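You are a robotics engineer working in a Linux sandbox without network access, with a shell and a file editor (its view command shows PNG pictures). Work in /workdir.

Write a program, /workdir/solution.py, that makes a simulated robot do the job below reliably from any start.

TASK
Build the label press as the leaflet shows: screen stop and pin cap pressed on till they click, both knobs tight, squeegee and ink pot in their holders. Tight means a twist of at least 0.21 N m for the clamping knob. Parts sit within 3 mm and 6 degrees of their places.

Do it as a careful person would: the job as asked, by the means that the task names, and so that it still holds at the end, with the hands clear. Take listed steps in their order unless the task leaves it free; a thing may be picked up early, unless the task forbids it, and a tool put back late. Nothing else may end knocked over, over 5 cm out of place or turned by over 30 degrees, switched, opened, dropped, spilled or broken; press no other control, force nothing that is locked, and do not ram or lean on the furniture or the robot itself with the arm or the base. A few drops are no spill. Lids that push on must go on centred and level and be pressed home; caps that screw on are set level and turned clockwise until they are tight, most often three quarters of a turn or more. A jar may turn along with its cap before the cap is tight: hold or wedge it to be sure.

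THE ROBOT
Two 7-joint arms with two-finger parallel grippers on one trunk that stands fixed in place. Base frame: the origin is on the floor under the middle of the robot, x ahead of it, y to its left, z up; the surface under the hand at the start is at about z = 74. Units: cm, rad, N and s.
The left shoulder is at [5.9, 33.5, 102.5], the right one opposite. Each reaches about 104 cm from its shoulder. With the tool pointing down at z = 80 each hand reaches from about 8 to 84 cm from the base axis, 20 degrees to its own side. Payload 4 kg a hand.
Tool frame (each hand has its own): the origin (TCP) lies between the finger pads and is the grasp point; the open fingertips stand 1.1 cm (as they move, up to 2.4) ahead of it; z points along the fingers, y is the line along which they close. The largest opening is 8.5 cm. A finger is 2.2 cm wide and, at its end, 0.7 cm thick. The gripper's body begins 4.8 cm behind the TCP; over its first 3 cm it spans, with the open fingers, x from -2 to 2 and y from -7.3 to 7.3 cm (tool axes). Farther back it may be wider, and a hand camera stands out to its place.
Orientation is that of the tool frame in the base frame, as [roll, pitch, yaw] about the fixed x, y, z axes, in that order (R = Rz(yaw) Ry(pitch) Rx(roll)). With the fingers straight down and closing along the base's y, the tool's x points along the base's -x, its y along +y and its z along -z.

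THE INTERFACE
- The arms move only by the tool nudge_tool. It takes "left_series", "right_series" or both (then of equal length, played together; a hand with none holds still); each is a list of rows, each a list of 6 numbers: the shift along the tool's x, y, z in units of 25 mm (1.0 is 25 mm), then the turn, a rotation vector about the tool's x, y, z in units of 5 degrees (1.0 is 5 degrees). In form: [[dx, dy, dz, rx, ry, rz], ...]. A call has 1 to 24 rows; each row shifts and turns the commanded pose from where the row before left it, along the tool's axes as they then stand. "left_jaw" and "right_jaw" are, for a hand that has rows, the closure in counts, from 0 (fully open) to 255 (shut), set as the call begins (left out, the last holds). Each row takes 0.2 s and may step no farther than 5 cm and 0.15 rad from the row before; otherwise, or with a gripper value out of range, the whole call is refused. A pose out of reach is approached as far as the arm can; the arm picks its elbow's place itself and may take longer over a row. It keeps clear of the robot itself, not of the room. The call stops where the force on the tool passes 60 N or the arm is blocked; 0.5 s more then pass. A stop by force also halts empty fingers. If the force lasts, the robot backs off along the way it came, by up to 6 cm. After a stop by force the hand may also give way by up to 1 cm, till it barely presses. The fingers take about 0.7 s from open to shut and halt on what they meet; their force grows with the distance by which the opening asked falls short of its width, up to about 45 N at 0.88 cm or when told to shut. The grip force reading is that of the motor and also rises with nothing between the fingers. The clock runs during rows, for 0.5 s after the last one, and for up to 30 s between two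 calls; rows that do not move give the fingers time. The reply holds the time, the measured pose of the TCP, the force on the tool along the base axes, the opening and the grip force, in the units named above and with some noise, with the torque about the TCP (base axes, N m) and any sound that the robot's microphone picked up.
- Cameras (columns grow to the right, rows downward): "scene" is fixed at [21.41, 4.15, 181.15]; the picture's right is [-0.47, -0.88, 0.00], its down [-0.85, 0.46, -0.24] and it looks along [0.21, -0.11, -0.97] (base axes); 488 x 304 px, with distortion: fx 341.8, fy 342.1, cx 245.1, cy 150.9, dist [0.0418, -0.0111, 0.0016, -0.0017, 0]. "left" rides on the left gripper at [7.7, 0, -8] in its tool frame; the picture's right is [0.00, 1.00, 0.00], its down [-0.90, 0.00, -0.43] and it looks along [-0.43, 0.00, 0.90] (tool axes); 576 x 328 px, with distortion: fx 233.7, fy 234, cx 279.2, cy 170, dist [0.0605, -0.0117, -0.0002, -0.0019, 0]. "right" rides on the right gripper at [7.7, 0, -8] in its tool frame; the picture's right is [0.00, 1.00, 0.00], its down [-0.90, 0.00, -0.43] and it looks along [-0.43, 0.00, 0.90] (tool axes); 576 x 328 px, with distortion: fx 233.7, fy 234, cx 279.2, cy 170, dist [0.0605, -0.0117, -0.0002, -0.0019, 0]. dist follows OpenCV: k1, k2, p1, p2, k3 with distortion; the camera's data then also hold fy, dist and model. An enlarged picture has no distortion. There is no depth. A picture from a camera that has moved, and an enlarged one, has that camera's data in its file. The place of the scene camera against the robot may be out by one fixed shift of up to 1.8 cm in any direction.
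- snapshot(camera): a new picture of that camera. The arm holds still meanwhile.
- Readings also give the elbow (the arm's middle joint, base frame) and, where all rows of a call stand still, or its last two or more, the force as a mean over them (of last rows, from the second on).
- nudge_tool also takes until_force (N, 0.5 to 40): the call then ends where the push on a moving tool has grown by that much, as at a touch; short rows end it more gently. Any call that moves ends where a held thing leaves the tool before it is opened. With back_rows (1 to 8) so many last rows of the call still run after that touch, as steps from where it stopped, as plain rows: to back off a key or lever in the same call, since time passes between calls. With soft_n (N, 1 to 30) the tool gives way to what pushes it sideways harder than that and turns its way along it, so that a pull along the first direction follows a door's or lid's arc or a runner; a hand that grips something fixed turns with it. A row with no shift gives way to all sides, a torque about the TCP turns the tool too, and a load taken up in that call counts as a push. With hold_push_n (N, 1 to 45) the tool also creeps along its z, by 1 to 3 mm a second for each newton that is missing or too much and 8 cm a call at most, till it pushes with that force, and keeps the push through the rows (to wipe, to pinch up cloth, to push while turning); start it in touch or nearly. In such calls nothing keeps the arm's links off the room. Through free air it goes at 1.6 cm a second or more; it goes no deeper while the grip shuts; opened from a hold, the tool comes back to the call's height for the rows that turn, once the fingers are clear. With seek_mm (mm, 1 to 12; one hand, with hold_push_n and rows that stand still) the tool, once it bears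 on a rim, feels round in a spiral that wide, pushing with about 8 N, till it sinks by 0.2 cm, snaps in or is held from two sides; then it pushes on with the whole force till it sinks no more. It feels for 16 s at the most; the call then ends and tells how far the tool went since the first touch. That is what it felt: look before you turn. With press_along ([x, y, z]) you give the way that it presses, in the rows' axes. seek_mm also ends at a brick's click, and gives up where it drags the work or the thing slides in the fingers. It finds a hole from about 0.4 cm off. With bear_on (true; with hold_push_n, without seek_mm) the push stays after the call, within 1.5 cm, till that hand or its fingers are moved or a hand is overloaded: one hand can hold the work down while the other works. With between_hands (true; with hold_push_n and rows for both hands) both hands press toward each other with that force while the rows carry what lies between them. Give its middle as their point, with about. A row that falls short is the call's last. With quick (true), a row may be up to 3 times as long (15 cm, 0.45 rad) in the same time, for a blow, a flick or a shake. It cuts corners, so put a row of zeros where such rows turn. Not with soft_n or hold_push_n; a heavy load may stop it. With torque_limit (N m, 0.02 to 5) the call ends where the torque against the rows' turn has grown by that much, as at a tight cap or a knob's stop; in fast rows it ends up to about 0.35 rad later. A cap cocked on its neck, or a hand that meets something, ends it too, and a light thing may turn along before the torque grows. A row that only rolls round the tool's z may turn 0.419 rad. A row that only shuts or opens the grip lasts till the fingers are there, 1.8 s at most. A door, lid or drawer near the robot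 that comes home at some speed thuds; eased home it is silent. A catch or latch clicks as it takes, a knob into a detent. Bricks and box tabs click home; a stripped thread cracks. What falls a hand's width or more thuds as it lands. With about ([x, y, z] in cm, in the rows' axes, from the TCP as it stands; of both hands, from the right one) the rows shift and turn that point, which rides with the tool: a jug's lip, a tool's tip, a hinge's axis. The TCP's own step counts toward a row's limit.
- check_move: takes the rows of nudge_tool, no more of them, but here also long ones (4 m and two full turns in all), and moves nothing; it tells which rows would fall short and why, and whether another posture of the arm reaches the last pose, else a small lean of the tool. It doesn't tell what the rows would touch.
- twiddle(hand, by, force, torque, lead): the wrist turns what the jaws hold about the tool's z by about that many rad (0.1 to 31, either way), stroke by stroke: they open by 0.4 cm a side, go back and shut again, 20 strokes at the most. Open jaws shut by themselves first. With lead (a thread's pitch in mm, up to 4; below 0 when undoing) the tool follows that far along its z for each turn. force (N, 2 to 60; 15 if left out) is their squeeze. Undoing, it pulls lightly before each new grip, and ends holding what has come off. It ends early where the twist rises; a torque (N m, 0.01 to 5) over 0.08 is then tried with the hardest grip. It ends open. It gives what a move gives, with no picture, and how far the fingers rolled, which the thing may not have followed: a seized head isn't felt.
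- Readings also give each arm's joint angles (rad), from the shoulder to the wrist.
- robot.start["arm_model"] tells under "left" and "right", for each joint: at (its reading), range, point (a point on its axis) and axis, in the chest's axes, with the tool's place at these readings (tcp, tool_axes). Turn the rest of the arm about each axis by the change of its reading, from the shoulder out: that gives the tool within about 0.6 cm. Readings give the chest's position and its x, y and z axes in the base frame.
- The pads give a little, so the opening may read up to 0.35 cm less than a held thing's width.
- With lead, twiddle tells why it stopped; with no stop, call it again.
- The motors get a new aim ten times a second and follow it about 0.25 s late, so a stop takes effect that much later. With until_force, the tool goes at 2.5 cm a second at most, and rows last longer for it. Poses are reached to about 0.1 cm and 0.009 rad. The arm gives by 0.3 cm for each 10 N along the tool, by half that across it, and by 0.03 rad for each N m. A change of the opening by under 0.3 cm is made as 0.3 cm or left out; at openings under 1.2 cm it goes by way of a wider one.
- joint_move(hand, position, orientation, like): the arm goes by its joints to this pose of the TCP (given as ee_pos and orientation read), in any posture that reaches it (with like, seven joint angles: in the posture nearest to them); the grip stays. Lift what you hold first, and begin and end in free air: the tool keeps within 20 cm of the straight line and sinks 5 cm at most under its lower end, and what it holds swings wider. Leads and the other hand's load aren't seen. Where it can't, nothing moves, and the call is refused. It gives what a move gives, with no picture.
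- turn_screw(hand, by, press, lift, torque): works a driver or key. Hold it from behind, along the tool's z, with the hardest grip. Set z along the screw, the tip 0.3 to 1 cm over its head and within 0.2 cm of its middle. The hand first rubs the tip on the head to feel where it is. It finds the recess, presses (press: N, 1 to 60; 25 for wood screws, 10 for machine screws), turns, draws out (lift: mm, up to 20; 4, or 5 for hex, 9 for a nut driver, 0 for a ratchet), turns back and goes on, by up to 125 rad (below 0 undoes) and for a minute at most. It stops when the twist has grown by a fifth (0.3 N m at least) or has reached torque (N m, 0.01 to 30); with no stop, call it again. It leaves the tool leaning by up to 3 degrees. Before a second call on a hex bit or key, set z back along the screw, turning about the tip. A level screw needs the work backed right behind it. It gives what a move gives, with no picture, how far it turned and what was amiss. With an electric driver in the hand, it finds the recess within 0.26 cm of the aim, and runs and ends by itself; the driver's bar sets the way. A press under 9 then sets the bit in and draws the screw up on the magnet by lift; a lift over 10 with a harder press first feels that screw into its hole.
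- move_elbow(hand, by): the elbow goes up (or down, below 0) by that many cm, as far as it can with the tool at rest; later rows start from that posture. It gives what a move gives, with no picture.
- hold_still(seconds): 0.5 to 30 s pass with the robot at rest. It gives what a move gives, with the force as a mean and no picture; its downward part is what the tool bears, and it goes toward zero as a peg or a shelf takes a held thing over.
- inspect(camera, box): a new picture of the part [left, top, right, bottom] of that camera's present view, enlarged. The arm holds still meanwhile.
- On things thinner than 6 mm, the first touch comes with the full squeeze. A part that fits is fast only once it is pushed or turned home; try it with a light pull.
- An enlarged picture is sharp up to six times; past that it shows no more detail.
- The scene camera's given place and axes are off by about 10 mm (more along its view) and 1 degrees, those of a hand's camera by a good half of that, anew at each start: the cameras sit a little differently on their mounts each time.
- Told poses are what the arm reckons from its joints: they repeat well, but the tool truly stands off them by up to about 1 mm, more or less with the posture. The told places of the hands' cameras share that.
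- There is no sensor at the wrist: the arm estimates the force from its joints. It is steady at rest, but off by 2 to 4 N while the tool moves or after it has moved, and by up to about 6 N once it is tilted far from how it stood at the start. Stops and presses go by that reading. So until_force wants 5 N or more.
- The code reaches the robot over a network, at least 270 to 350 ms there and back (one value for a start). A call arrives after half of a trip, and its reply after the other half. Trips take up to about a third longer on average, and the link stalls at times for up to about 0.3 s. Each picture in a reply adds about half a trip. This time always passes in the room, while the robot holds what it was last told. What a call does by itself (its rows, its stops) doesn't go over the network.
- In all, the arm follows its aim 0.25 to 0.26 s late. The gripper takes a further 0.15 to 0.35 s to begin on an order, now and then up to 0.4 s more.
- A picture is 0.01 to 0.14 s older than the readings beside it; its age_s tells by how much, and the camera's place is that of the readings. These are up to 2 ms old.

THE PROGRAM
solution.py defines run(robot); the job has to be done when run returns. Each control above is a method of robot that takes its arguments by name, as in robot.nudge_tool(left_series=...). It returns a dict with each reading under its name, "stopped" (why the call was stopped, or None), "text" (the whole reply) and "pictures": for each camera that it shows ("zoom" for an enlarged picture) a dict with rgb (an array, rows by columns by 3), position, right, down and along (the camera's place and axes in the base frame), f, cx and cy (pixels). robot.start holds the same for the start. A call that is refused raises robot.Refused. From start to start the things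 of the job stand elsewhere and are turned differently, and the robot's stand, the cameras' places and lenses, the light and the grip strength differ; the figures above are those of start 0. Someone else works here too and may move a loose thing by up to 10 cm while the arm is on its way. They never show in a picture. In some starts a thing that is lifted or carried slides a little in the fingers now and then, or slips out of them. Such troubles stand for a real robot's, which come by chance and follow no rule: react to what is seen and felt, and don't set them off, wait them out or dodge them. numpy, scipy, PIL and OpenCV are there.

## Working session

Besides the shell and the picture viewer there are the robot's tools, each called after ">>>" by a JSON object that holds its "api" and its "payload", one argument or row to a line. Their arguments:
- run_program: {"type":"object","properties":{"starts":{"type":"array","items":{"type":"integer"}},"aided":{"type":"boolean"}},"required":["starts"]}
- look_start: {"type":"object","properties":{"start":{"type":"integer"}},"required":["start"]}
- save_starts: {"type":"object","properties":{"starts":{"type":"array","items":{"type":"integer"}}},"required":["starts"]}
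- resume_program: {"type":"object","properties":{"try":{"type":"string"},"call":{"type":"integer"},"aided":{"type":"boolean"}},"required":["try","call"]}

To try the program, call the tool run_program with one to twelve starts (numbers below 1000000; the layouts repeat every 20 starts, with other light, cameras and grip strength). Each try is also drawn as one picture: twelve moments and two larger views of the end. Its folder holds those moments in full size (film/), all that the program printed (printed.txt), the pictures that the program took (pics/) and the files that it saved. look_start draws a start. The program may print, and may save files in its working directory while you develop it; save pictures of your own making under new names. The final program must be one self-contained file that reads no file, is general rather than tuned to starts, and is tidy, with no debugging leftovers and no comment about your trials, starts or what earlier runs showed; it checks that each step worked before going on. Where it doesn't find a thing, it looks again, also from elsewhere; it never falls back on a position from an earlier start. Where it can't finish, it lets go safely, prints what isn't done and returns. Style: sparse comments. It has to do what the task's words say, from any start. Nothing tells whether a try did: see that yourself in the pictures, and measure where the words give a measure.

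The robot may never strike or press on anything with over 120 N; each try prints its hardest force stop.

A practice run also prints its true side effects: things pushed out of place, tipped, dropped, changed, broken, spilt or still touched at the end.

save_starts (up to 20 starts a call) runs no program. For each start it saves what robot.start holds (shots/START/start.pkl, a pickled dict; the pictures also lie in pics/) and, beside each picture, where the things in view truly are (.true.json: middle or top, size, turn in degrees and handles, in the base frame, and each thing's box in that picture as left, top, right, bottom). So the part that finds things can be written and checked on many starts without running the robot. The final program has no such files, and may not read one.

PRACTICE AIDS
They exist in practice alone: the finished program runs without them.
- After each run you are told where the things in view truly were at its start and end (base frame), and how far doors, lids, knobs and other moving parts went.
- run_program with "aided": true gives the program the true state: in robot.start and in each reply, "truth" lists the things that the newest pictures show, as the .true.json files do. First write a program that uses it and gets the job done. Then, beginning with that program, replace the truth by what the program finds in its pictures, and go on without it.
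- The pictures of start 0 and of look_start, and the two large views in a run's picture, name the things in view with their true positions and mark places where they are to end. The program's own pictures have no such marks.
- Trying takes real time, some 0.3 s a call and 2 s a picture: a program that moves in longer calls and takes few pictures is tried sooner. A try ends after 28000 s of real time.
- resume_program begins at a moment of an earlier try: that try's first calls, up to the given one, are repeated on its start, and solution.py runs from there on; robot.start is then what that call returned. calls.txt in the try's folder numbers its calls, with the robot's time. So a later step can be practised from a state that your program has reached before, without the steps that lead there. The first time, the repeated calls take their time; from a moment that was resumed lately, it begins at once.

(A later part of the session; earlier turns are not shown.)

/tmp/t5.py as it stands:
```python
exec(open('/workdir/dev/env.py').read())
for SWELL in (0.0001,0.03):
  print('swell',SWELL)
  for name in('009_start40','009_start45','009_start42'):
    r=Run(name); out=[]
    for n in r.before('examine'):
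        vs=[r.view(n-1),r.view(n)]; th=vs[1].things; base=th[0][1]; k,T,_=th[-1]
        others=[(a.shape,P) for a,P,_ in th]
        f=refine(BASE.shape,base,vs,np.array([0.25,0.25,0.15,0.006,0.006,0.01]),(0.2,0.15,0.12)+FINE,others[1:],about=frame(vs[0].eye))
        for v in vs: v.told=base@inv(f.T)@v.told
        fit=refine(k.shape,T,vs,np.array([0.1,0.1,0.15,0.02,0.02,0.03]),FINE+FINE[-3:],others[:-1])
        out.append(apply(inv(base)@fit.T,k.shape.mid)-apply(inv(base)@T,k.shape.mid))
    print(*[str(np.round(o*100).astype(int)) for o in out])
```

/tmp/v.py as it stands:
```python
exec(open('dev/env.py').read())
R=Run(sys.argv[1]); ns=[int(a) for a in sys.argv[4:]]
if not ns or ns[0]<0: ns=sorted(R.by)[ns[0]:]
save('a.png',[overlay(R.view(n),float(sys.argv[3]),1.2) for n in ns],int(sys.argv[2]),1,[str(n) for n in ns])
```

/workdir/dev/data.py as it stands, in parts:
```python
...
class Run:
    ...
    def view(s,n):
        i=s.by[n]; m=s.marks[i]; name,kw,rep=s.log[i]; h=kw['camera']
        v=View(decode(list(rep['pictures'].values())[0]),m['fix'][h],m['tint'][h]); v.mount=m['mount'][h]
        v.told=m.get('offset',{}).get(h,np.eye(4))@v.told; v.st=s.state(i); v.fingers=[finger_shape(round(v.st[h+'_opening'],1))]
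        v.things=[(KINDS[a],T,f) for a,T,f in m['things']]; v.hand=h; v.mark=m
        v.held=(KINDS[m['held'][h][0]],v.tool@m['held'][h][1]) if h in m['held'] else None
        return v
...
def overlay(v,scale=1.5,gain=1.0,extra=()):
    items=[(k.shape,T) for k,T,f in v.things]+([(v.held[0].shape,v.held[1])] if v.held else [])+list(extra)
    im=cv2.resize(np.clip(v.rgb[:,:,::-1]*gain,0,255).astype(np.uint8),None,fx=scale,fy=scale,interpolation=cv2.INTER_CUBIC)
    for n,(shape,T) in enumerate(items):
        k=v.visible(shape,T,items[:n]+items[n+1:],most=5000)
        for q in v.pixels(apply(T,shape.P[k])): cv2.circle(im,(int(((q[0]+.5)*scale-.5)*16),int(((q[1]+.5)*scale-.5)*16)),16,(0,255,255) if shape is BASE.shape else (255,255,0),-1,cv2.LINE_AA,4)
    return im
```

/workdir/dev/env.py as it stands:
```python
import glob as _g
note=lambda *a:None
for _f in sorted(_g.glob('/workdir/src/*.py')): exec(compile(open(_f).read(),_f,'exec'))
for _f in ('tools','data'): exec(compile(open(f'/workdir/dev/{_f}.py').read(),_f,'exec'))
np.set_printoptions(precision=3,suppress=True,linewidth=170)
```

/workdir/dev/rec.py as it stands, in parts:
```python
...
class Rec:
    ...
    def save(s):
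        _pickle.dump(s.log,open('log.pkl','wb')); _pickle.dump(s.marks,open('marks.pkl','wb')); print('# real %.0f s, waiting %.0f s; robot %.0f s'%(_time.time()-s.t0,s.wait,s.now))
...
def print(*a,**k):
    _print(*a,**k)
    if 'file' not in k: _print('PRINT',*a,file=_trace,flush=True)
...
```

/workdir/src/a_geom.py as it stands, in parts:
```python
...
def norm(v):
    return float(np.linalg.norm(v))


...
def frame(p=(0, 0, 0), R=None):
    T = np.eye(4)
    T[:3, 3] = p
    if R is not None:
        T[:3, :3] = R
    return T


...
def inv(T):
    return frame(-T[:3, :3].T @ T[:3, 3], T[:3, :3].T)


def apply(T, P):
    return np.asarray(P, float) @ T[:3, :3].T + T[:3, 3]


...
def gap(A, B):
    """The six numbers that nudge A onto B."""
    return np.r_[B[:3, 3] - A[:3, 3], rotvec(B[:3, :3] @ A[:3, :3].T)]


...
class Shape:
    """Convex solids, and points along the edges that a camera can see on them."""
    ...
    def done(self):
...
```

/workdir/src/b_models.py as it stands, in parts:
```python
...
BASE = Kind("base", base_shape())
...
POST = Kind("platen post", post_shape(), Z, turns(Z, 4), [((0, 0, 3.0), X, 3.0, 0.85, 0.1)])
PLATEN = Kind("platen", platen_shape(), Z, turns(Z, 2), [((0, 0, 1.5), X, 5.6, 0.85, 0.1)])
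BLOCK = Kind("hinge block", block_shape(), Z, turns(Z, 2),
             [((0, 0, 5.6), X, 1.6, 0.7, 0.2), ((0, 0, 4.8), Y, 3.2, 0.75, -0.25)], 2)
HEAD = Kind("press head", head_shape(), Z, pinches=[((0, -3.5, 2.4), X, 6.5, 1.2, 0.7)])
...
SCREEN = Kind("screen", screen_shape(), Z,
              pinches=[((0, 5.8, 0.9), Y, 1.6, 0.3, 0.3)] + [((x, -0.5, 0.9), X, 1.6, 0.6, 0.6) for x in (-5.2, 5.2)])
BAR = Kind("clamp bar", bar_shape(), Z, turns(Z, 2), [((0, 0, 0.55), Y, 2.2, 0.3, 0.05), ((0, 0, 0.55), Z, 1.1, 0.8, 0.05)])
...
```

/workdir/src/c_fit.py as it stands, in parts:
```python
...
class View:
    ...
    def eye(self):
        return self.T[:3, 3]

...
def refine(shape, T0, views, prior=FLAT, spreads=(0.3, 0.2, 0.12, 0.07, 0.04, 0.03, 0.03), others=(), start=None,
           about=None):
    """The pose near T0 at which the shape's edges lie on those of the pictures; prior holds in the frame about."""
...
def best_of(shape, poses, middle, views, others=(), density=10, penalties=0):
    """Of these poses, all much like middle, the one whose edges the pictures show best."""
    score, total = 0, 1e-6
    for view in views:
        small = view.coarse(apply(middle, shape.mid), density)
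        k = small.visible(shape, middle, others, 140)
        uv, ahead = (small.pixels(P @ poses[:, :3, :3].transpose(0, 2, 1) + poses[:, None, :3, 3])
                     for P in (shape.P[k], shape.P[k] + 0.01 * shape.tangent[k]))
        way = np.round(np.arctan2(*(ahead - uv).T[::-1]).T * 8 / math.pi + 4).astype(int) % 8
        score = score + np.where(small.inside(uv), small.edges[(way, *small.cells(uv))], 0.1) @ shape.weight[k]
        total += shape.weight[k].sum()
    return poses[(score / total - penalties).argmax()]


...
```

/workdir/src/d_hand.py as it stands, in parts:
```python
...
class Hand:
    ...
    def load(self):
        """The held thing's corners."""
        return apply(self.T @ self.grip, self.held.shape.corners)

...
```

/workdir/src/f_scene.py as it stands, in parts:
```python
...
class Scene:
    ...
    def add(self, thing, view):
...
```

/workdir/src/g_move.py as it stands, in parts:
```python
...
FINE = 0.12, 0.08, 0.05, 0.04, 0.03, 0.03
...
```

View /workdir/runs/015_start45/film.png

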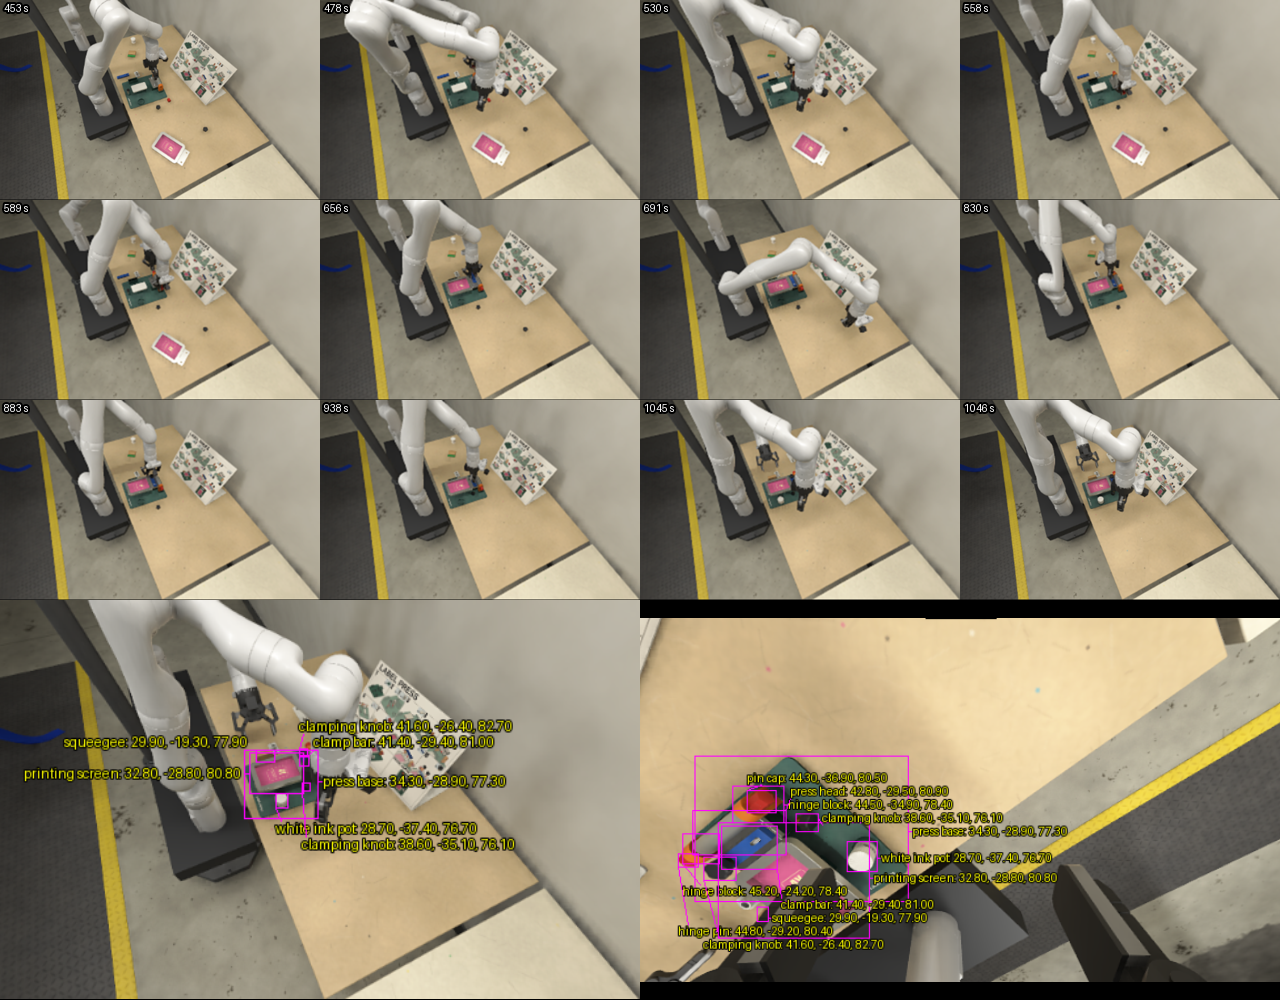

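```bash
cd /workdir && awk '/CHECKPOINT 528/{f=1} f' runs/015_start45/trace.txt | grep -v "insp \|snap \(left\|right\)\|check \(left\|right\)" | cut -c1-270 | head -48;  awk '/CHECKPOINT 444/{f=1} /CHECKPOINT 528/{f=0} f' runs/015_start45/trace.txt | grep "^register\|^regard\|^line\|^exam" | cut -c1-150; python3 - <<'E'
import pickle
log=pickle.load(open('/workdir/runs/015_start45/log.pkl','rb'))
for n,kw,rep in log:
    if n=='twiddle': print({k:v for k,v in rep.items() if not k.startswith(('left','chest','pict','text'))}); 
E
```

```text
CHECKPOINT 528
plan knob [ 9 48] [39 54] [0.87 0.02]
 # 530 895.6 nudge r19 [37.33, -46.61, 84.33] F[-0.6, 0.5, 1.8] w8.49 {'right_jaw': 0} 
relook knob [ 0.15 0.05 0. -0. 0. -0. ] 0.61 0.69
 # 533 898.0 nudge r3 [37.47, -46.37, 80.15] F[-0.1, 1.5, 2.5] w5.21 {'right_jaw': 99} 
 # 534 899.9 nudge r1 [37.5, -46.38, 77.38] F[-0.6, 0.6, 3.4] w5.21 {'until_force': 9} 
 # 535 901.5 nudge r1 [37.49, -46.38, 77.35] F[-0.6, 0.5, 3.4] w2.85 {'right_jaw': 255} 
 # 536 902.7 nudge r2 [37.52, -46.34, 79.41] F[0.6, -0.2, -0.2] w2.85 
 # 537 904.1 nudge r3 [37.52, -46.36, 84.43] F[-0.6, 0.6, 0.8] w2.85 
regard knob (([-0.08, 0.03, -0.03, 0. , -0. , 0. ]), 0.29, 0.5) (([-0.02, 0.07, -0.16, -0. , 0.04, 0. ]), 0.35, 0.55)
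 # 540 906.8 nudge r5 [41.0, -32.08, 87.89] F[-0.8, -1.3, 0.9] w2.85 
register [-0.114 -0.016 -0.024 -0.001 0.005 -0.005] 0.42 108 [0.024 0.022 0.044 0.004 0.004 0.002 0.022]
regard knob (([ 0. , 0.04, -0. , 0. , -0. , -0. ]), 0.5, 0.75) (([-0.11, 0.06, 0.15, -0. , -0.02, 0. ]), 0.55, 0.78)
line up [-0.059 -0.001 -1.366 0.001 0.004 -0. ]
 # 544 909.5 nudge r2 [40.97, -32.15, 86.48] F[0.5, -0.1, 3.1] w2.85 
register [ 0.046 0.054 -0.033 0. -0.004 0.005] 0.31 114 [0.021 0.026 0.053 0.005 0.004 0.002 0.021]
regard knob (([-0. , 0.02, -0. , 0. , -0.01, 0. ]), 0.47, 0.73) (([-0. , 0.02, 0. , 0. , -0.01, 0. ]), 0.47, 0.72)
line up [-0.06 0.094 -0.013 0.003 -0.004 0. ]
 # 547 911.6 nudge r1 [40.89, -32.11, 86.54] F[-0.2, 0.9, 2.3] w2.85 
 # 548 913.3 nudge r8 [40.94, -32.09, 85.96] F[0.2, -0.6, 2.8] w2.85 {'until_force': 6} stopped in row 4 (right hand): TOUCH
short 1.29
 # 549 938.5 twidd r0 [40.98, -32.0, 85.98] F[1.0, 0.4, 2.9] w0.0 {'by': 15, 'torque': 0.35, 'lead': 1.0} fingers rolled: 5.061 | strokes: 2 | stopped: the grip shut on nothing
short 1.31
 # 550 940.8 twidd r0 [40.98, -32.0, 85.98] F[0.9, 0.5, 2.8] w0.0 {'by': 15, 'torque': 0.35, 'lead': 1.0} fingers rolled: 0.0 | strokes: 0 | stopped: the jaws are shut, and hold nothing
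short 1.31
 # 551 943.2 twidd r0 [40.98, -32.0, 85.98] F[0.9, 0.5, 2.8] w0.0 {'by': 15, 'torque': 0.35, 'lead': 1.0} fingers rolled: 0.0 | strokes: 0 | stopped: the jaws are shut, and hold nothing
short 1.31
 # 552 945.5 twidd r0 [40.98, -32.0, 85.98] F[1.1, 0.5, 2.8] w0.0 {'by': 15, 'torque': 0.35, 'lead': 1.0} fingers rolled: 0.0 | strokes: 0 | stopped: the jaws are shut, and hold nothing
short 1.31
 # 553 947.1 nudge r1 [40.98, -32.0, 85.98] F[1.0, 0.5, 2.8] w3.69 {'right_jaw': 144} 
 # 554 948.4 nudge r2 [40.92, -32.02, 88.02] F[-0.5, 0.6, 0.6] w3.69 
 # 555 949.8 nudge r3 [40.95, -32.05, 93.1] F[-1.3, 0.4, -0.8] w3.69 
 # 556 951.6 nudge r1 [40.95, -32.06, 93.06] F[-1.0, 0.2, -0.7] w8.53 {'right_jaw': 0} 
register [ 0.22 -0.017 0.125 0.008 -0.005 0.006] 0.59 446 [0.008 0.007 0.02 0.001 0.001 0.001 0.009]
examine knob [-0.008 0.01 -0.003 0. -0.001 -0. ] 0.1
CHECKPOINT 558
plan ink pot [64 64] [ 0 56] [ inf 0.69]
 # 560 959.6 nudge r24 [44.78, 22.58, 85.41] F[-2.5, -2.2, 2.6] w8.53 {'right_jaw': 0} 
 # 561 960.6 nudge r1 [44.91, 22.6, 84.72] F[-0.9, 0.4, 1.8] w8.53 {'right_jaw': 0} 
relook ink pot [ 0.45 0.07 0. -0. -0. 0.02] 0.38 0.77
 # 564 962.8 nudge r3 [45.17, 22.61, 81.77] F[-0.2, 0.6, 1.6] w6.45 {'right_jaw': 63} 
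 # 565 965.2 nudge r1 [45.13, 22.61, 77.7] F[-0.8, 1.0, 3.0] w6.45 {'until_force': 9} 
 # 566 966.9 nudge r1 [45.18, 22.58, 77.78] F[-1.6, -0.1, 2.8] w3.88 {'right_jaw': 255} 
 # 567 968.2 nudge r3 [45.19, 22.56, 79.77] F[-0.8, 0.5, 0.4] w3.88 
 # 568 969.5 nudge r2 [45.15, 22.58, 84.75] F[-0.5, -1.3, -0.3] w3.88 
regard ink pot (([-0.05, 0.03, -0.01, 0. , 0. , -0. ]), 0.26, 0.51) (([-0.03, -0. , -0.14, 0. , -0.02, -0. ]), 0.42, 0.67)
 # 571 976.0 nudge r24 [32.43, -23.85, 87.37] F[-0.5, 0.3, 1.1] w3.88 
 # 572 978.6 nudge r9 [28.6, -38.03, 81.78] F[-1.7, 1.1, 0.4] w3.88 
regard screen (([ 0.02, 0.01, -0.09, 0.01, 0. , -0.01]), 0.61, 0.81) (([ 0.03, 0.01, -0.11, 0.01, 0. , -0.01]), 0.63, 0.82)
register [-0.005 -0.085 0.049 -0.001 0.003 -0.007] 0.41 162 [0.018 0.019 0.035 0.004 0.002 0.002 0.018]
regard screen (([ 0. , -0. , -0.03, -0. , 0. , 0. ]), 0.63, 0.85) (([ 0.01, 0. , -0.05, -0. , 0. , 0. ]), 0.62, 0.85)
line up [-0.158 -0.12 -1.274 -0.003 0.007 -0.008]
register [ 0.022 0.012 0.048 -0.001 0.001 -0.001] 0.43 147 [0.018 0.019 0.035 0.004 0.002 0.001 0.019]
regard screen (([ 0.02, 0. , -0.04, -0. , 0.01, 0. ]), 0.62, 0.84) (([ 0.02, 0. , -0.05, -0. , 0.01, 0. ]), 0.63, 0.85)
line up [-0.016 0.037 -0.122 -0.006 0.001 -0.001]
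register [0.167 0.072 0.043 0.003 0.002 0.015] 0.64 254 [0.008 0.008 0.016 0.001 0.002 0.001 0.011]
examine screen [ 0.015 0.046 -0.01 -0.009 -0.001 -0.013] 0.68
regard clamp bar (([-0.05, 0.04, -0.04, 0. , -0.02, -0.01]), 0.65, 0.84) (([ 0. , 0.04, -0.15, -0. , -0. , -0.01]), 0.58, 0.75)
register [-0.135 0.003 -0.123 0. 0. -0.002] 0.48 136 [0.021 0.024 0.051 0.005 0.005 0.003 0.018]
regard clamp bar (([ 0.01, -0.01, -0.02, 0. , -0. , 0. ]), 0.61, 0.87) (([ 0.02, -0.01, -0.04, 0. , 0. , 0. ]), 0.61, 0.86)
line up [-0.273 -0.038 -1.525 -0.001 -0.002 0. ]
register [ 0.091 -0.018 -0.057 0.001 -0.002 0.001] 0.45 160 [0.023 0.025 0.046 0.005 0.005 0.002 0.018]
regard clamp bar (([ 0.01, -0. , -0.02, 0. , 0. , 0. ]), 0.66, 0.92) (([ 0.01, -0. , -0.03, 0. , 0. , 0. ]), 0.66, 0.92)
line up [ 0.116 0.031 -0.097 -0.002 -0.006 0.004]
register [-0.059 -0.058 0.131 -0.013 0.012 0.002] 0.4 327 [0.015 0.011 0.025 0.002 0.002 0.002 0.016]
examine clamp bar [-0.007 0.177 0.001 -0.004 0.003 0.008] 0.65
regard knob (([-0.04, 0.05, -0.01, -0. , 0. , 0. ]), 0.35, 0.57) (([-0.04, 0.04, -0.02, -0. , 0.04, 0. ]), 0.34, 0.56)
register [ 0.105 -0.015 0.077 0.003 0.001 0.006] 0.43 375 [0.01 0.008 0.023 0.002 0.002 0.001 0.009]
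regard knob (([ 0.01, 0.07, -0. , -0. , -0. , -0. ]), 0.61, 0.85) (([-0.02, 0.07, -0.01, -0. , 0.07, 0. ]), 0.39, 0.63)
line up [ 0.044 0.207 -1.166 0.005 0.004 0. ]
register [0.089 0.004 0.065 0.001 0.001 0.001] 0.53 359 [0.011 0.008 0.021 0.002 0.001 0.001 0.01 ]
regard knob (([ 0.01, 0.01, -0.01, -0. , -0. , -0. ]), 0.65, 0.9) (([-0.13, -0. , 0.11, -0. , 0.03, -0. ]), 0.24, 0.48)
line up [0.138 0.04 0.09 0.009 0.004 0. ]
register [ 0.032 0.043 -0.079 -0.005 -0.006 0.001] 0.45 203 [0.016 0.015 0.03 0.002 0.003 0.002 0.015]
examine knob [ 0.055 0.047 -0.056 -0.002 0.003 -0.007] 0.28
{'stopped': None, 't': 766.0, 'right_ee_pos': [41.58, -26.22, 85.21], 'right_orientation': [-3.129, 0.01, -1.236], 'right_force': [0.6, -1.0, 2.1], 'right_mean force': [0.68, -0.84, 1.84], 'right_torque': [0.16, 0.22, -0.1], 'right_opening': 4.19, 'right_grasp_force': 0.0, 'right_joint angles': [0.51, 0.428, 0.443, 2.089, -0.309, 0.677, -1.096], 'right_elbow': [21.71, -24.9, 140.71], 'fingers rolled': 14.992, 'strokes': 6}
{'stopped': None, 't': 829.6, 'right_ee_pos': [41.53, -26.24, 85.15], 'right_orientation': [3.122, -0.003, 2.611], 'right_force': [-1.1, -0.4, 1.3], 'right_mean force': [-0.96, -0.3, 1.32], 'right_torque': [0.2, -0.19, -0.21], 'right_opening': 4.19, 'right_grasp_force': 0.0, 'right_joint angles': [0.937, 0.618, 1.107, 2.105, -0.761, 0.883, -3.049], 'right_elbow': [21.41, -13.48, 136.51], 'fingers rolled': 14.992, 'strokes': 6}
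{'stopped': 'the twist at the wrist rose to the torque asked for', 't': 883.4, 'right_ee_pos': [41.63, -26.37, 85.08], 'right_orientation': [-3.135, 0.007, -1.669], 'right_force': [-1.0, 0.8, 1.8], 'right_mean force': [-1.26, 0.74, 1.81], 'right_torque': [-0.15, -0.08, -0.18], 'right_opening': 4.25, 'right_grasp_force': 0.1, 'right_joint angles': [0.572, 0.442, 0.525, 2.091, -0.354, 0.684, -1.48], 'right_elbow': [21.71, -23.61, 140.41], 'fingers rolled': 7.976, 'strokes': 5}
{'stopped': 'the grip shut on nothing', 't': 938.5, 'right_ee_pos': [40.98, -32.0, 85.98], 'right_orientation': [3.114, -0.009, -0.733], 'right_force': [1.0, 0.4, 2.9], 'right_mean force': [1.01, 0.51, 2.81], 'right_torque': [-0.04, 0.13, -0.1], 'right_opening': 0.0, 'right_grasp_force': 28.6, 'right_joint angles': [0.344, 0.394, 0.384, 2.094, -0.185, 0.698, -0.574], 'right_elbow': [21.71, -28.0, 141.2], 'fingers rolled': 5.061, 'strokes': 2}
{'stopped': 'the jaws are shut, and hold nothing', 't': 940.8, 'right_ee_pos': [40.98, -32.0, 85.98], 'right_orientation': [3.114, -0.009, -0.733], 'right_force': [0.9, 0.5, 2.8], 'right_mean force': [1.01, 0.52, 2.81], 'right_torque': [-0.05, 0.12, -0.09], 'right_opening': 0.0, 'right_grasp_force': 28.9, 'right_joint angles': [0.344, 0.394, 0.384, 2.094, -0.185, 0.698, -0.574], 'right_elbow': [21.71, -28.0, 141.2], 'fingers rolled': 0.0, 'strokes': 0}
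{'stopped': 'the jaws are shut, and hold nothing', 't': 943.2, 'right_ee_pos': [40.98, -32.0, 85.98], 'right_orientation': [3.114, -0.009, -0.733], 'right_force': [0.9, 0.5, 2.8], 'right_mean force': [1.0, 0.52, 2.81], 'right_torque': [-0.05, 0.12, -0.09], 'right_opening': 0.0, 'right_grasp_force': 28.8, 'right_joint angles': [0.344, 0.394, 0.384, 2.094, -0.185, 0.698, -0.574], 'right_elbow': [21.71, -28.0, 141.2], 'fingers rolled': 0.0, 'strokes': 0}
{'stopped': 'the jaws are shut, and hold nothing', 't': 945.5, 'right_ee_pos': [40.98, -32.0, 85.98], 'right_orientation': [3.114, -0.009, -0.733], 'right_force': [1.1, 0.5, 2.8], 'right_mean force': [1.01, 0.52, 2.81], 'right_torque': [-0.06, 0.15, -0.1], 'right_opening': 0.0, 'right_grasp_force': 28.9, 'right_joint angles': [0.344, 0.394, 0.384, 2.094, -0.185, 0.698, -0.574], 'right_elbow': [21.71, -28.0, 141.2], 'fingers rolled': 0.0, 'strokes': 0}
```

```bash
cd /workdir && python3 /tmp/v.py 015_start45 2 1.2 460 463 487 490 514 543
```

```text
(no output)
```

View /workdir/view/a.png

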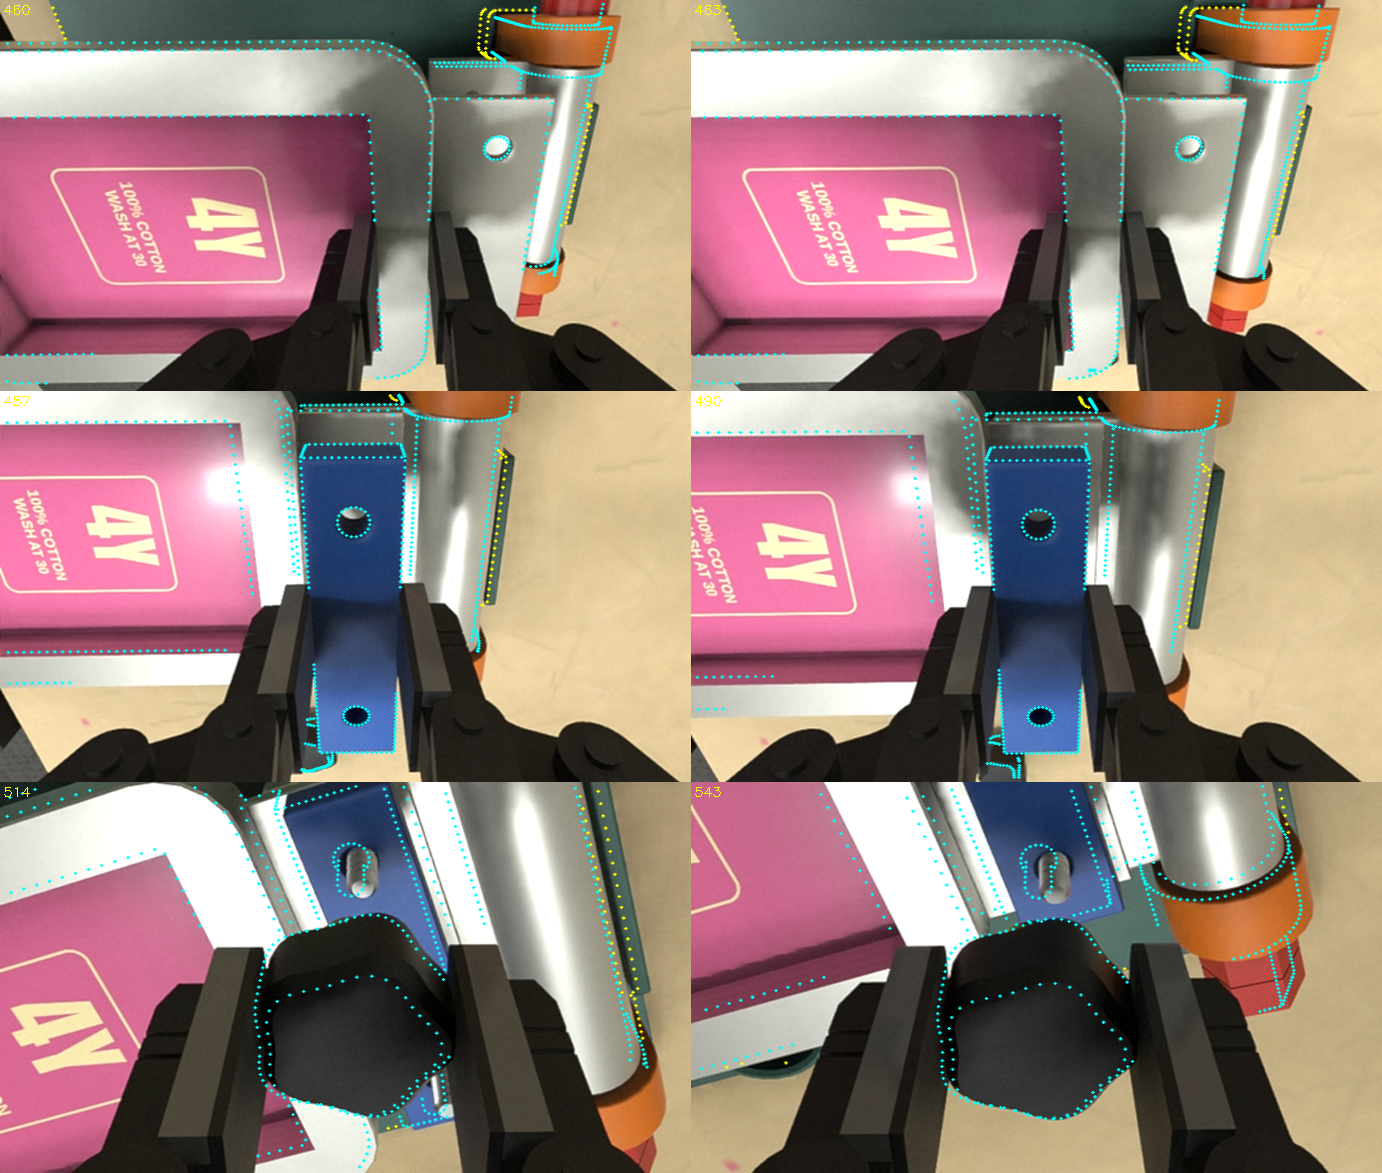

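```bash
cd /workdir && cat > /tmp/t4.py <<'E'
exec(open('dev/env.py').read())
R=Run('015_start45')
def press(v,skip=()):
    base=[T for k,T,f in v.things if k is BASE][0]
    s=Shape().add(BASE.shape,np.eye(4)); others=[]
    for k,T,f in v.things:
        if f and k in(POST,PLATEN,BLOCK,HEAD,SCREEN,BAR) and k not in skip: s.add(k.shape,inv(base)@T)
        elif k is not BASE: others.append((k.shape,T))
    if v.held: others.append((v.held[0].shape,v.held[1]))
    return s.done(),base,others
ims=[]
for n in (460,463,487,490,514,517,543,546):
    views=[R.view(n-1),R.view(n)]
    prior=np.array([0.25,0.25,0.15,0.006,0.006,0.01]); about=frame(views[0].eye)
    out=[]
    for mode in (0,1,2):
        s,base,others=press(views[1],[(POST,PLATEN,BLOCK,HEAD,SCREEN,BAR),(),(SCREEN,BAR)][mode])
        t=time.time()
        fit=refine(s,base,views[:1],prior,(0.3,0.25,0.2,0.15,0.1,0.08),others,about=about)
        fit=refine(s,base,views,prior,FINE[1:],others,fit.T,about)
        stud=apply(base,(0,7,8.7)); d=apply(fit.T,(0,7,8.7))-stud
        out.append(f'{d.round(2)} {fit.support:.2f} {fit.count:.0f} {time.time()-t:.1f}s')
        if mode==1:
            v=views[1]; v.told=base@inv(fit.T)@v.told; v.held=None if not v.held else (v.held[0],base@inv(fit.T)@v.held[1]); ims.append(overlay(v,1.2))
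    print(n,' | '.join(out))
save('a.png',[ims[k] for k in (1,3,4,6)],2)
E
python3 /tmp/t4.py
```

```text
460 [ 0.02 -0.12  0.03] 0.41 162 0.0s | [ 0.32  0.18 -0.01] 0.26 659 0.1s | [0.29 0.13 0.02] 0.23 687 0.1s
463 [0.03 0.02 0.04] 0.43 147 0.0s | [0.14 0.05 0.22] 0.28 565 0.1s | [0.11 0.03 0.2 ] 0.18 583 0.1s
487 [-0.13 -0.01 -0.13] 0.48 136 0.0s | [0.21 0.08 0.14] 0.31 1178 0.1s | [0.19 0.09 0.13] 0.36 593 0.1s
490 [ 0.08 -0.01 -0.05] 0.45 160 0.0s | [0.05 0.03 0.1 ] 0.17 1114 0.1s | [ 0.05  0.04 -0.02] 0.19 513 0.1s
514 [0.11 0.   0.07] 0.43 375 0.0s | [ 0.17 -0.03  0.15] 0.33 1010 0.1s | [0.17 0.04 0.12] 0.48 738 0.1s
517 [ 0.1  -0.    0.06] 0.53 359 0.1s | [ 0.08 -0.03  0.13] 0.35 995 0.1s | [0.08 0.02 0.04] 0.48 665 0.1s
543 [-0.07 -0.04 -0.06] 0.42 108 0.0s | [ 0.24 -0.14  0.06] 0.30 980 0.1s | [0.19 0.04 0.21] 0.39 548 0.1s
546 [ 0.02  0.09 -0.01] 0.31 114 0.0s | [ 0.25 -0.11  0.11] 0.19 951 0.1s | [ 0.3  -0.12  0.12] 0.34 498 0.1s
```

View /workdir/view/a.png

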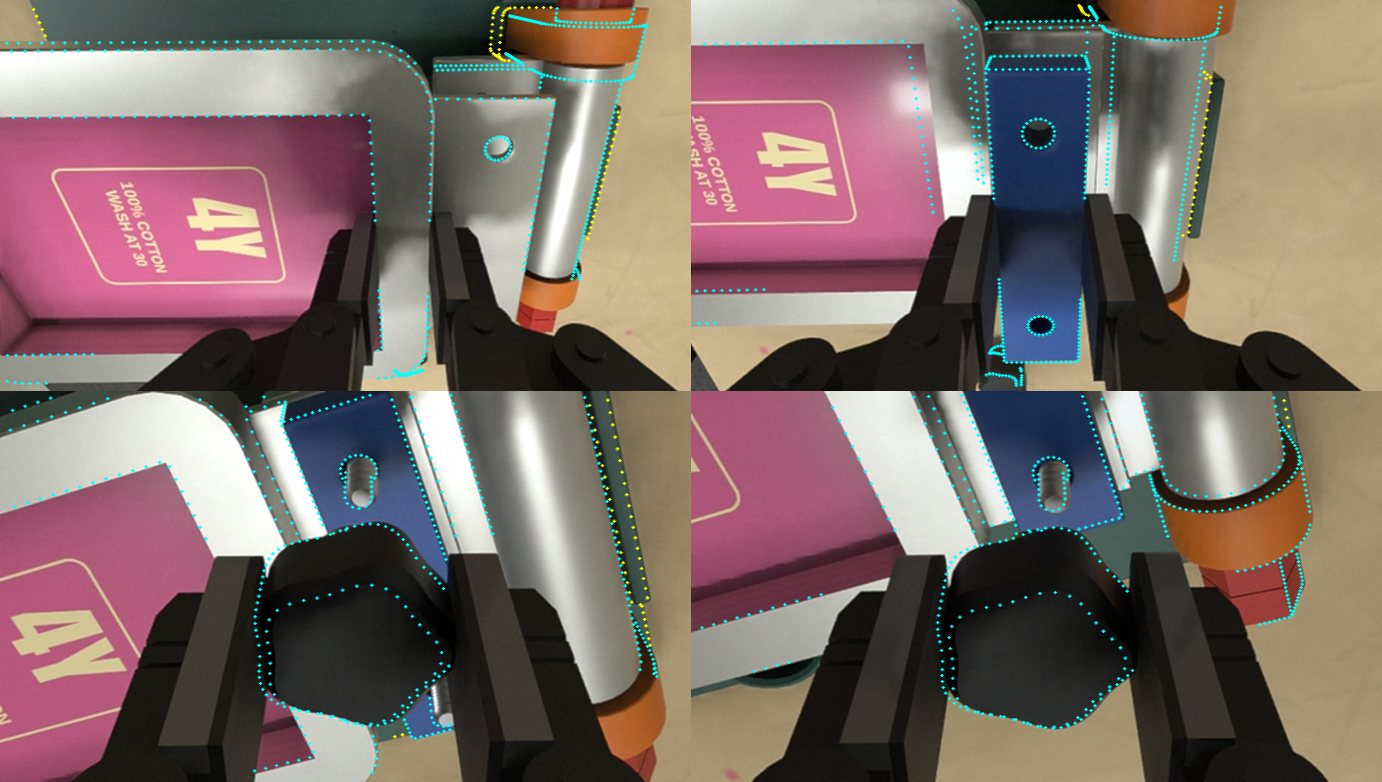

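```bash
cd /workdir && sed -i 's/k = small.visible(shape, middle, others, 140)/k = small.visible(shape, middle, others, 200)/' src/c_fit.py && cat > /tmp/t4.py <<'E'
exec(open('dev/env.py').read())
def press(v,skip=()):
    base=[T for k,T,f in v.things if k is BASE][0]
    s=Shape().add(BASE.shape,np.eye(4)); others=[]
    for k,T,f in v.things:
        if f and k in(POST,PLATEN,BLOCK,HEAD,SCREEN,BAR) and k not in skip: s.add(k.shape,inv(base)@T)
        elif k is not BASE: others.append((k.shape,T))
    if v.held: others.append((v.held[0].shape,v.held[1]))
    return s.done(),base,others
def reg(s,base,views,others,point):
    prior=np.array([0.2,0.2,0.12,0.006,0.006,0.01]); about=frame(views[0].eye)
    shifts=np.array(list(itertools.product(np.arange(-7,7.1)*0.1,np.arange(-7,7.1)*0.1,(-0.3,-0.15,0,0.15,0.3))))
    shifts=np.c_[shifts,np.zeros(len(shifts))]
    poses=base+shifts[:,:,None]*(0,0,0,1)
    T=best_of(s,poses,base,views,others,10,0.05*np.linalg.norm(shifts*(1,1,2,0),axis=1))
    return T,refine(s,base,views,prior,(0.15,)+FINE,others,T,about)
ims=[]
R=Run('015_start45')
for n in (443,460,463,471,487,490,498,514,517,527,543,546):
    views=[R.view(n-1),R.view(n)]
    out=[]
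    for mode in (0,1,2):
        s,base,others=press(views[1],[(POST,PLATEN,BLOCK,HEAD,SCREEN,BAR),(),(SCREEN,BAR)][mode])
        t=time.time(); stud=apply(base,(0,7,8.7))
        T,fit=reg(s,base,views,others,stud)
        off=views[1].mark['offset']['right']
        d=apply(inv(off)@fit.T,(0,7,8.7))-stud
        out.append(f'{d.round(2)} {fit.support:.2f} {fit.count:.0f} {time.time()-t:.1f}s')
        if mode==1:
            v=views[1]; v.told=base@inv(fit.T)@v.told; v.held=None if not v.held else (v.held[0],base@inv(fit.T)@v.held[1]); ims.append(overlay(v,1.2))
    print(n,' | '.join(out))
save('a.png',[ims[k] for k in (2,3,5,6)],2)
E
python3 /tmp/t4.py
```

```text
Traceback (most recent call last):
  File "/tmp/t4.py", line 20, in <module>
    views=[R.view(n-1),R.view(n)]
           ~~~~~~^^^^^
  File "data", line 32, in view
    save('a.png',[ims[k] for k in (2,3,5,6)],2)
              ^^^^^^^
KeyError: 442
```

View /workdir/view/a.png

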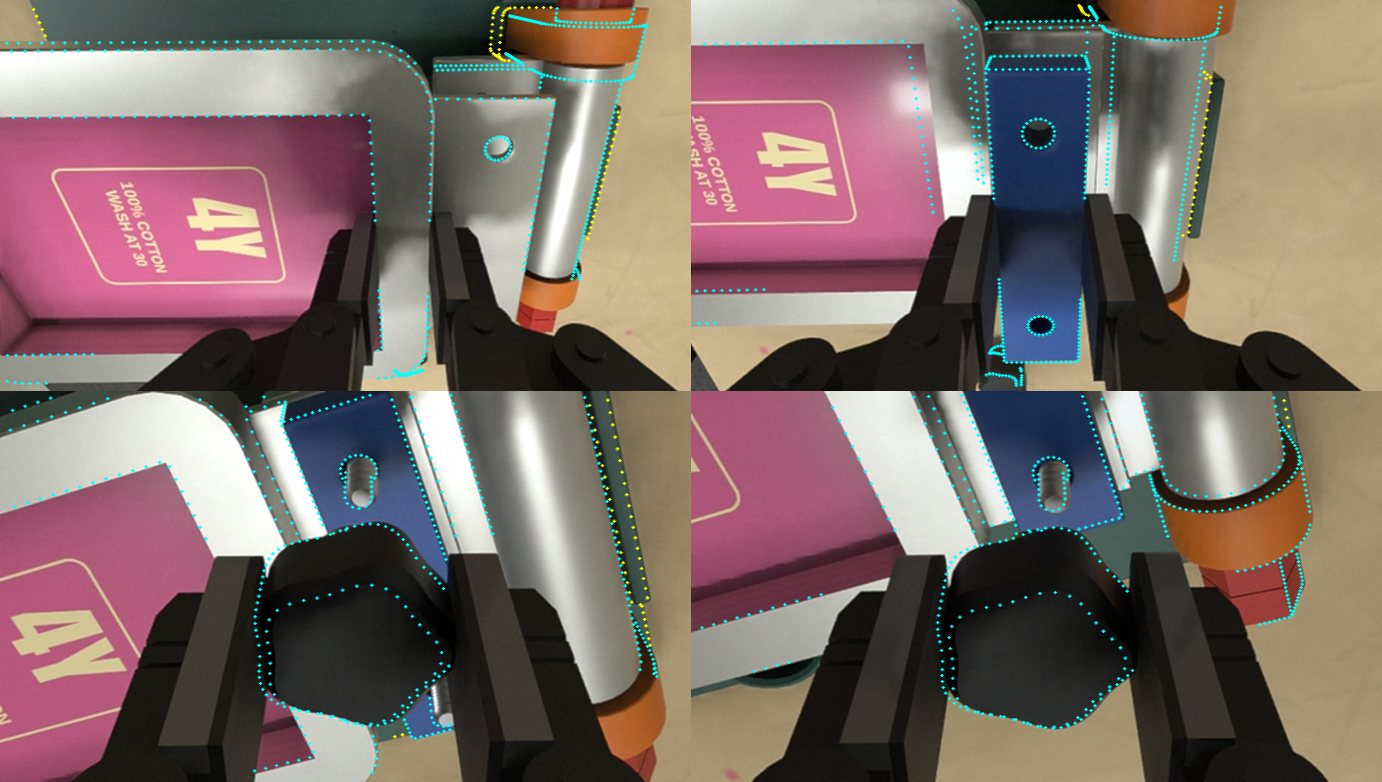

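```bash
cd /workdir && sed -i 's/(443,460,463,471,487,490,498,514,517,527,543,546)/(444,460,463,472,487,490,499,514,517,528,543,546)/' /tmp/t4.py && python3 /tmp/t4.py
```

```text
444 [0.02 0.07 0.12] 0.61 462 0.1s | [0.05 0.09 0.07] 0.46 833 0.1s | [0.05 0.07 0.07] 0.43 828 0.2s
460 [0.23 0.09 0.13] 0.55 218 0.1s | [0.24 0.34 0.12] 0.31 654 0.2s | [ 0.06  0.02 -0.02] 0.30 664 0.2s
463 [ 0.15 -0.1   0.23] 0.32 204 0.1s | [0.21 0.32 0.21] 0.37 598 0.2s | [ 0.03 -0.12  0.02] 0.24 603 0.2s
472 [0.22 0.02 0.13] 0.47 252 0.1s | [ 0.28 -0.01  0.03] 0.30 1293 0.2s | [ 0.19 -0.02  0.11] 0.26 943 0.2s
487 [0.19 0.04 0.11] 0.52 185 0.1s | [ 0.25  0.04 -0.06] 0.26 1175 0.2s | [ 0.1  -0.    0.04] 0.18 563 0.1s
490 [ 0.25 -0.02 -0.02] 0.48 177 0.1s | [ 0.28  0.01 -0.  ] 0.26 1116 0.2s | [-0.11  0.   -0.13] 0.25 516 0.1s
499 [ 0.19  0.02 -0.11] 0.32 380 0.1s | [ 0.15 -0.01  0.18] 0.31 1308 0.2s | [0.13 0.02 0.04] 0.27 983 0.2s
514 [0.25 0.04 0.14] 0.58 394 0.1s | [ 0.19 -0.03  0.18] 0.31 1008 0.2s | [0.17 0.04 0.09] 0.46 732 0.1s
517 [0.26 0.02 0.15] 0.62 363 0.1s | [ 0.2  -0.03  0.2 ] 0.34 994 0.2s | [0.2  0.02 0.06] 0.49 666 0.1s
528 [0.17 0.09 0.11] 0.53 203 0.1s | [0.2  0.04 0.04] 0.35 992 0.2s | [0.14 0.05 0.13] 0.43 746 0.1s
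543 [0.17 0.04 0.07] 0.42 159 0.1s | [ 0.25 -0.12  0.1 ] 0.29 979 0.2s | [0.16 0.04 0.2 ] 0.35 559 0.1s
546 [ 0.19  0.01 -0.02] 0.32 153 0.1s | [ 0.26 -0.14  0.04] 0.28 951 0.1s | [ 0.21 -0.14 -0.01] 0.28 500 0.1s
```

```bash
cd /workdir && python3 - <<'E'
s=open('/tmp/t4.py').read()
s=s[:s.index('ims=[]')]+'''
ims=[]
R=Run('015_start45')
for n in (444,460,472,487):
    views=[R.view(n-1),R.view(n)]
    s,base,others=press(views[1],(POST,PLATEN,BLOCK,HEAD,SCREEN,BAR))
    T,fit=reg(s,base,views,others,None)
    mv=base@inv(fit.T)
    for v in views: v.told=mv@v.told
    v=views[1]; v.held=None if not v.held else (v.held[0],mv@v.held[1]); ims.append(overlay(v,1.2))
    print(n)
    for k,T,f in v.things:
        if f and k in (BLOCK,HEAD,SCREEN):
            oth=[(a.shape,B) for a,B,_ in v.things if B is not T]+([(v.held[0].shape,v.held[1])] if v.held else [])
            ft=refine(k.shape,T,views,np.array([.2,.2,.05,.03,.03,.03]),(0.3,0.2,0.15)+FINE,oth)
            print('  ',k.name,(inv(base)@T)[:3,3].round(2),gap(inv(base)@T,inv(base)@ft.T),round(ft.support,2),round(ft.count))
save('a.png',ims,2)
'''
open('/tmp/t5.py','w').write(s)
E
python3 /tmp/t5.py
```

```text
444
   hinge block [-5.35 10.5   0.8 ] [-0.119  0.078  0.009  0.004 -0.015 -0.   ] 0.57 95
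   hinge block [ 5.35 10.5   0.8 ] [ 0.226  0.007  0.007 -0.005 -0.06  -0.004] 0.52 252
   press head [-0.08 10.52  5.3 ] [-0.155  0.039  0.016 -0.014  0.018  0.002] 0.57 262
460
   hinge block [-5.35 10.5   0.8 ] [ 0.007 -0.051 -0.001 -0.008 -0.042 -0.014] 0.47 238
   hinge block [ 5.35 10.5   0.8 ] [-0.043 -0.022 -0.011  0.001 -0.029 -0.001] 0.78 58
   press head [-0.08 10.52  5.3 ] [-0.128  0.019  0.022  0.006 -0.005 -0.004] 0.63 164
472
   hinge block [-5.35 10.5   0.8 ] [-0.222 -0.214 -0.003 -0.029  0.02  -0.002] 0.53 201
   hinge block [ 5.35 10.5   0.8 ] [ 0.037  0.141 -0.011  0.016 -0.011  0.001] 0.56 142
   press head [-0.08 10.52  5.3 ] [ 0.015 -0.053 -0.06  -0.022 -0.012 -0.01 ] 0.52 291
   screen [-0.08 -1.58  6.1 ] [ 0.004  0.033 -0.04  -0.007 -0.    -0.01 ] 0.52 807
487
   hinge block [-5.35 10.5   0.8 ] [-0.273 -0.076 -0.002 -0.013  0.03  -0.013] 0.53 177
   hinge block [ 5.35 10.5   0.8 ] [-0.009  0.039  0.001  0.004  0.004 -0.   ] 0.72 22
   press head [-0.08 10.52  5.3 ] [ 0.019  0.013  0.011  0.005  0.001 -0.003] 0.77 166
   screen [-0.08 -1.58  6.1 ] [ 0.016  0.104  0.051 -0.013  0.001 -0.013] 0.61 330
```

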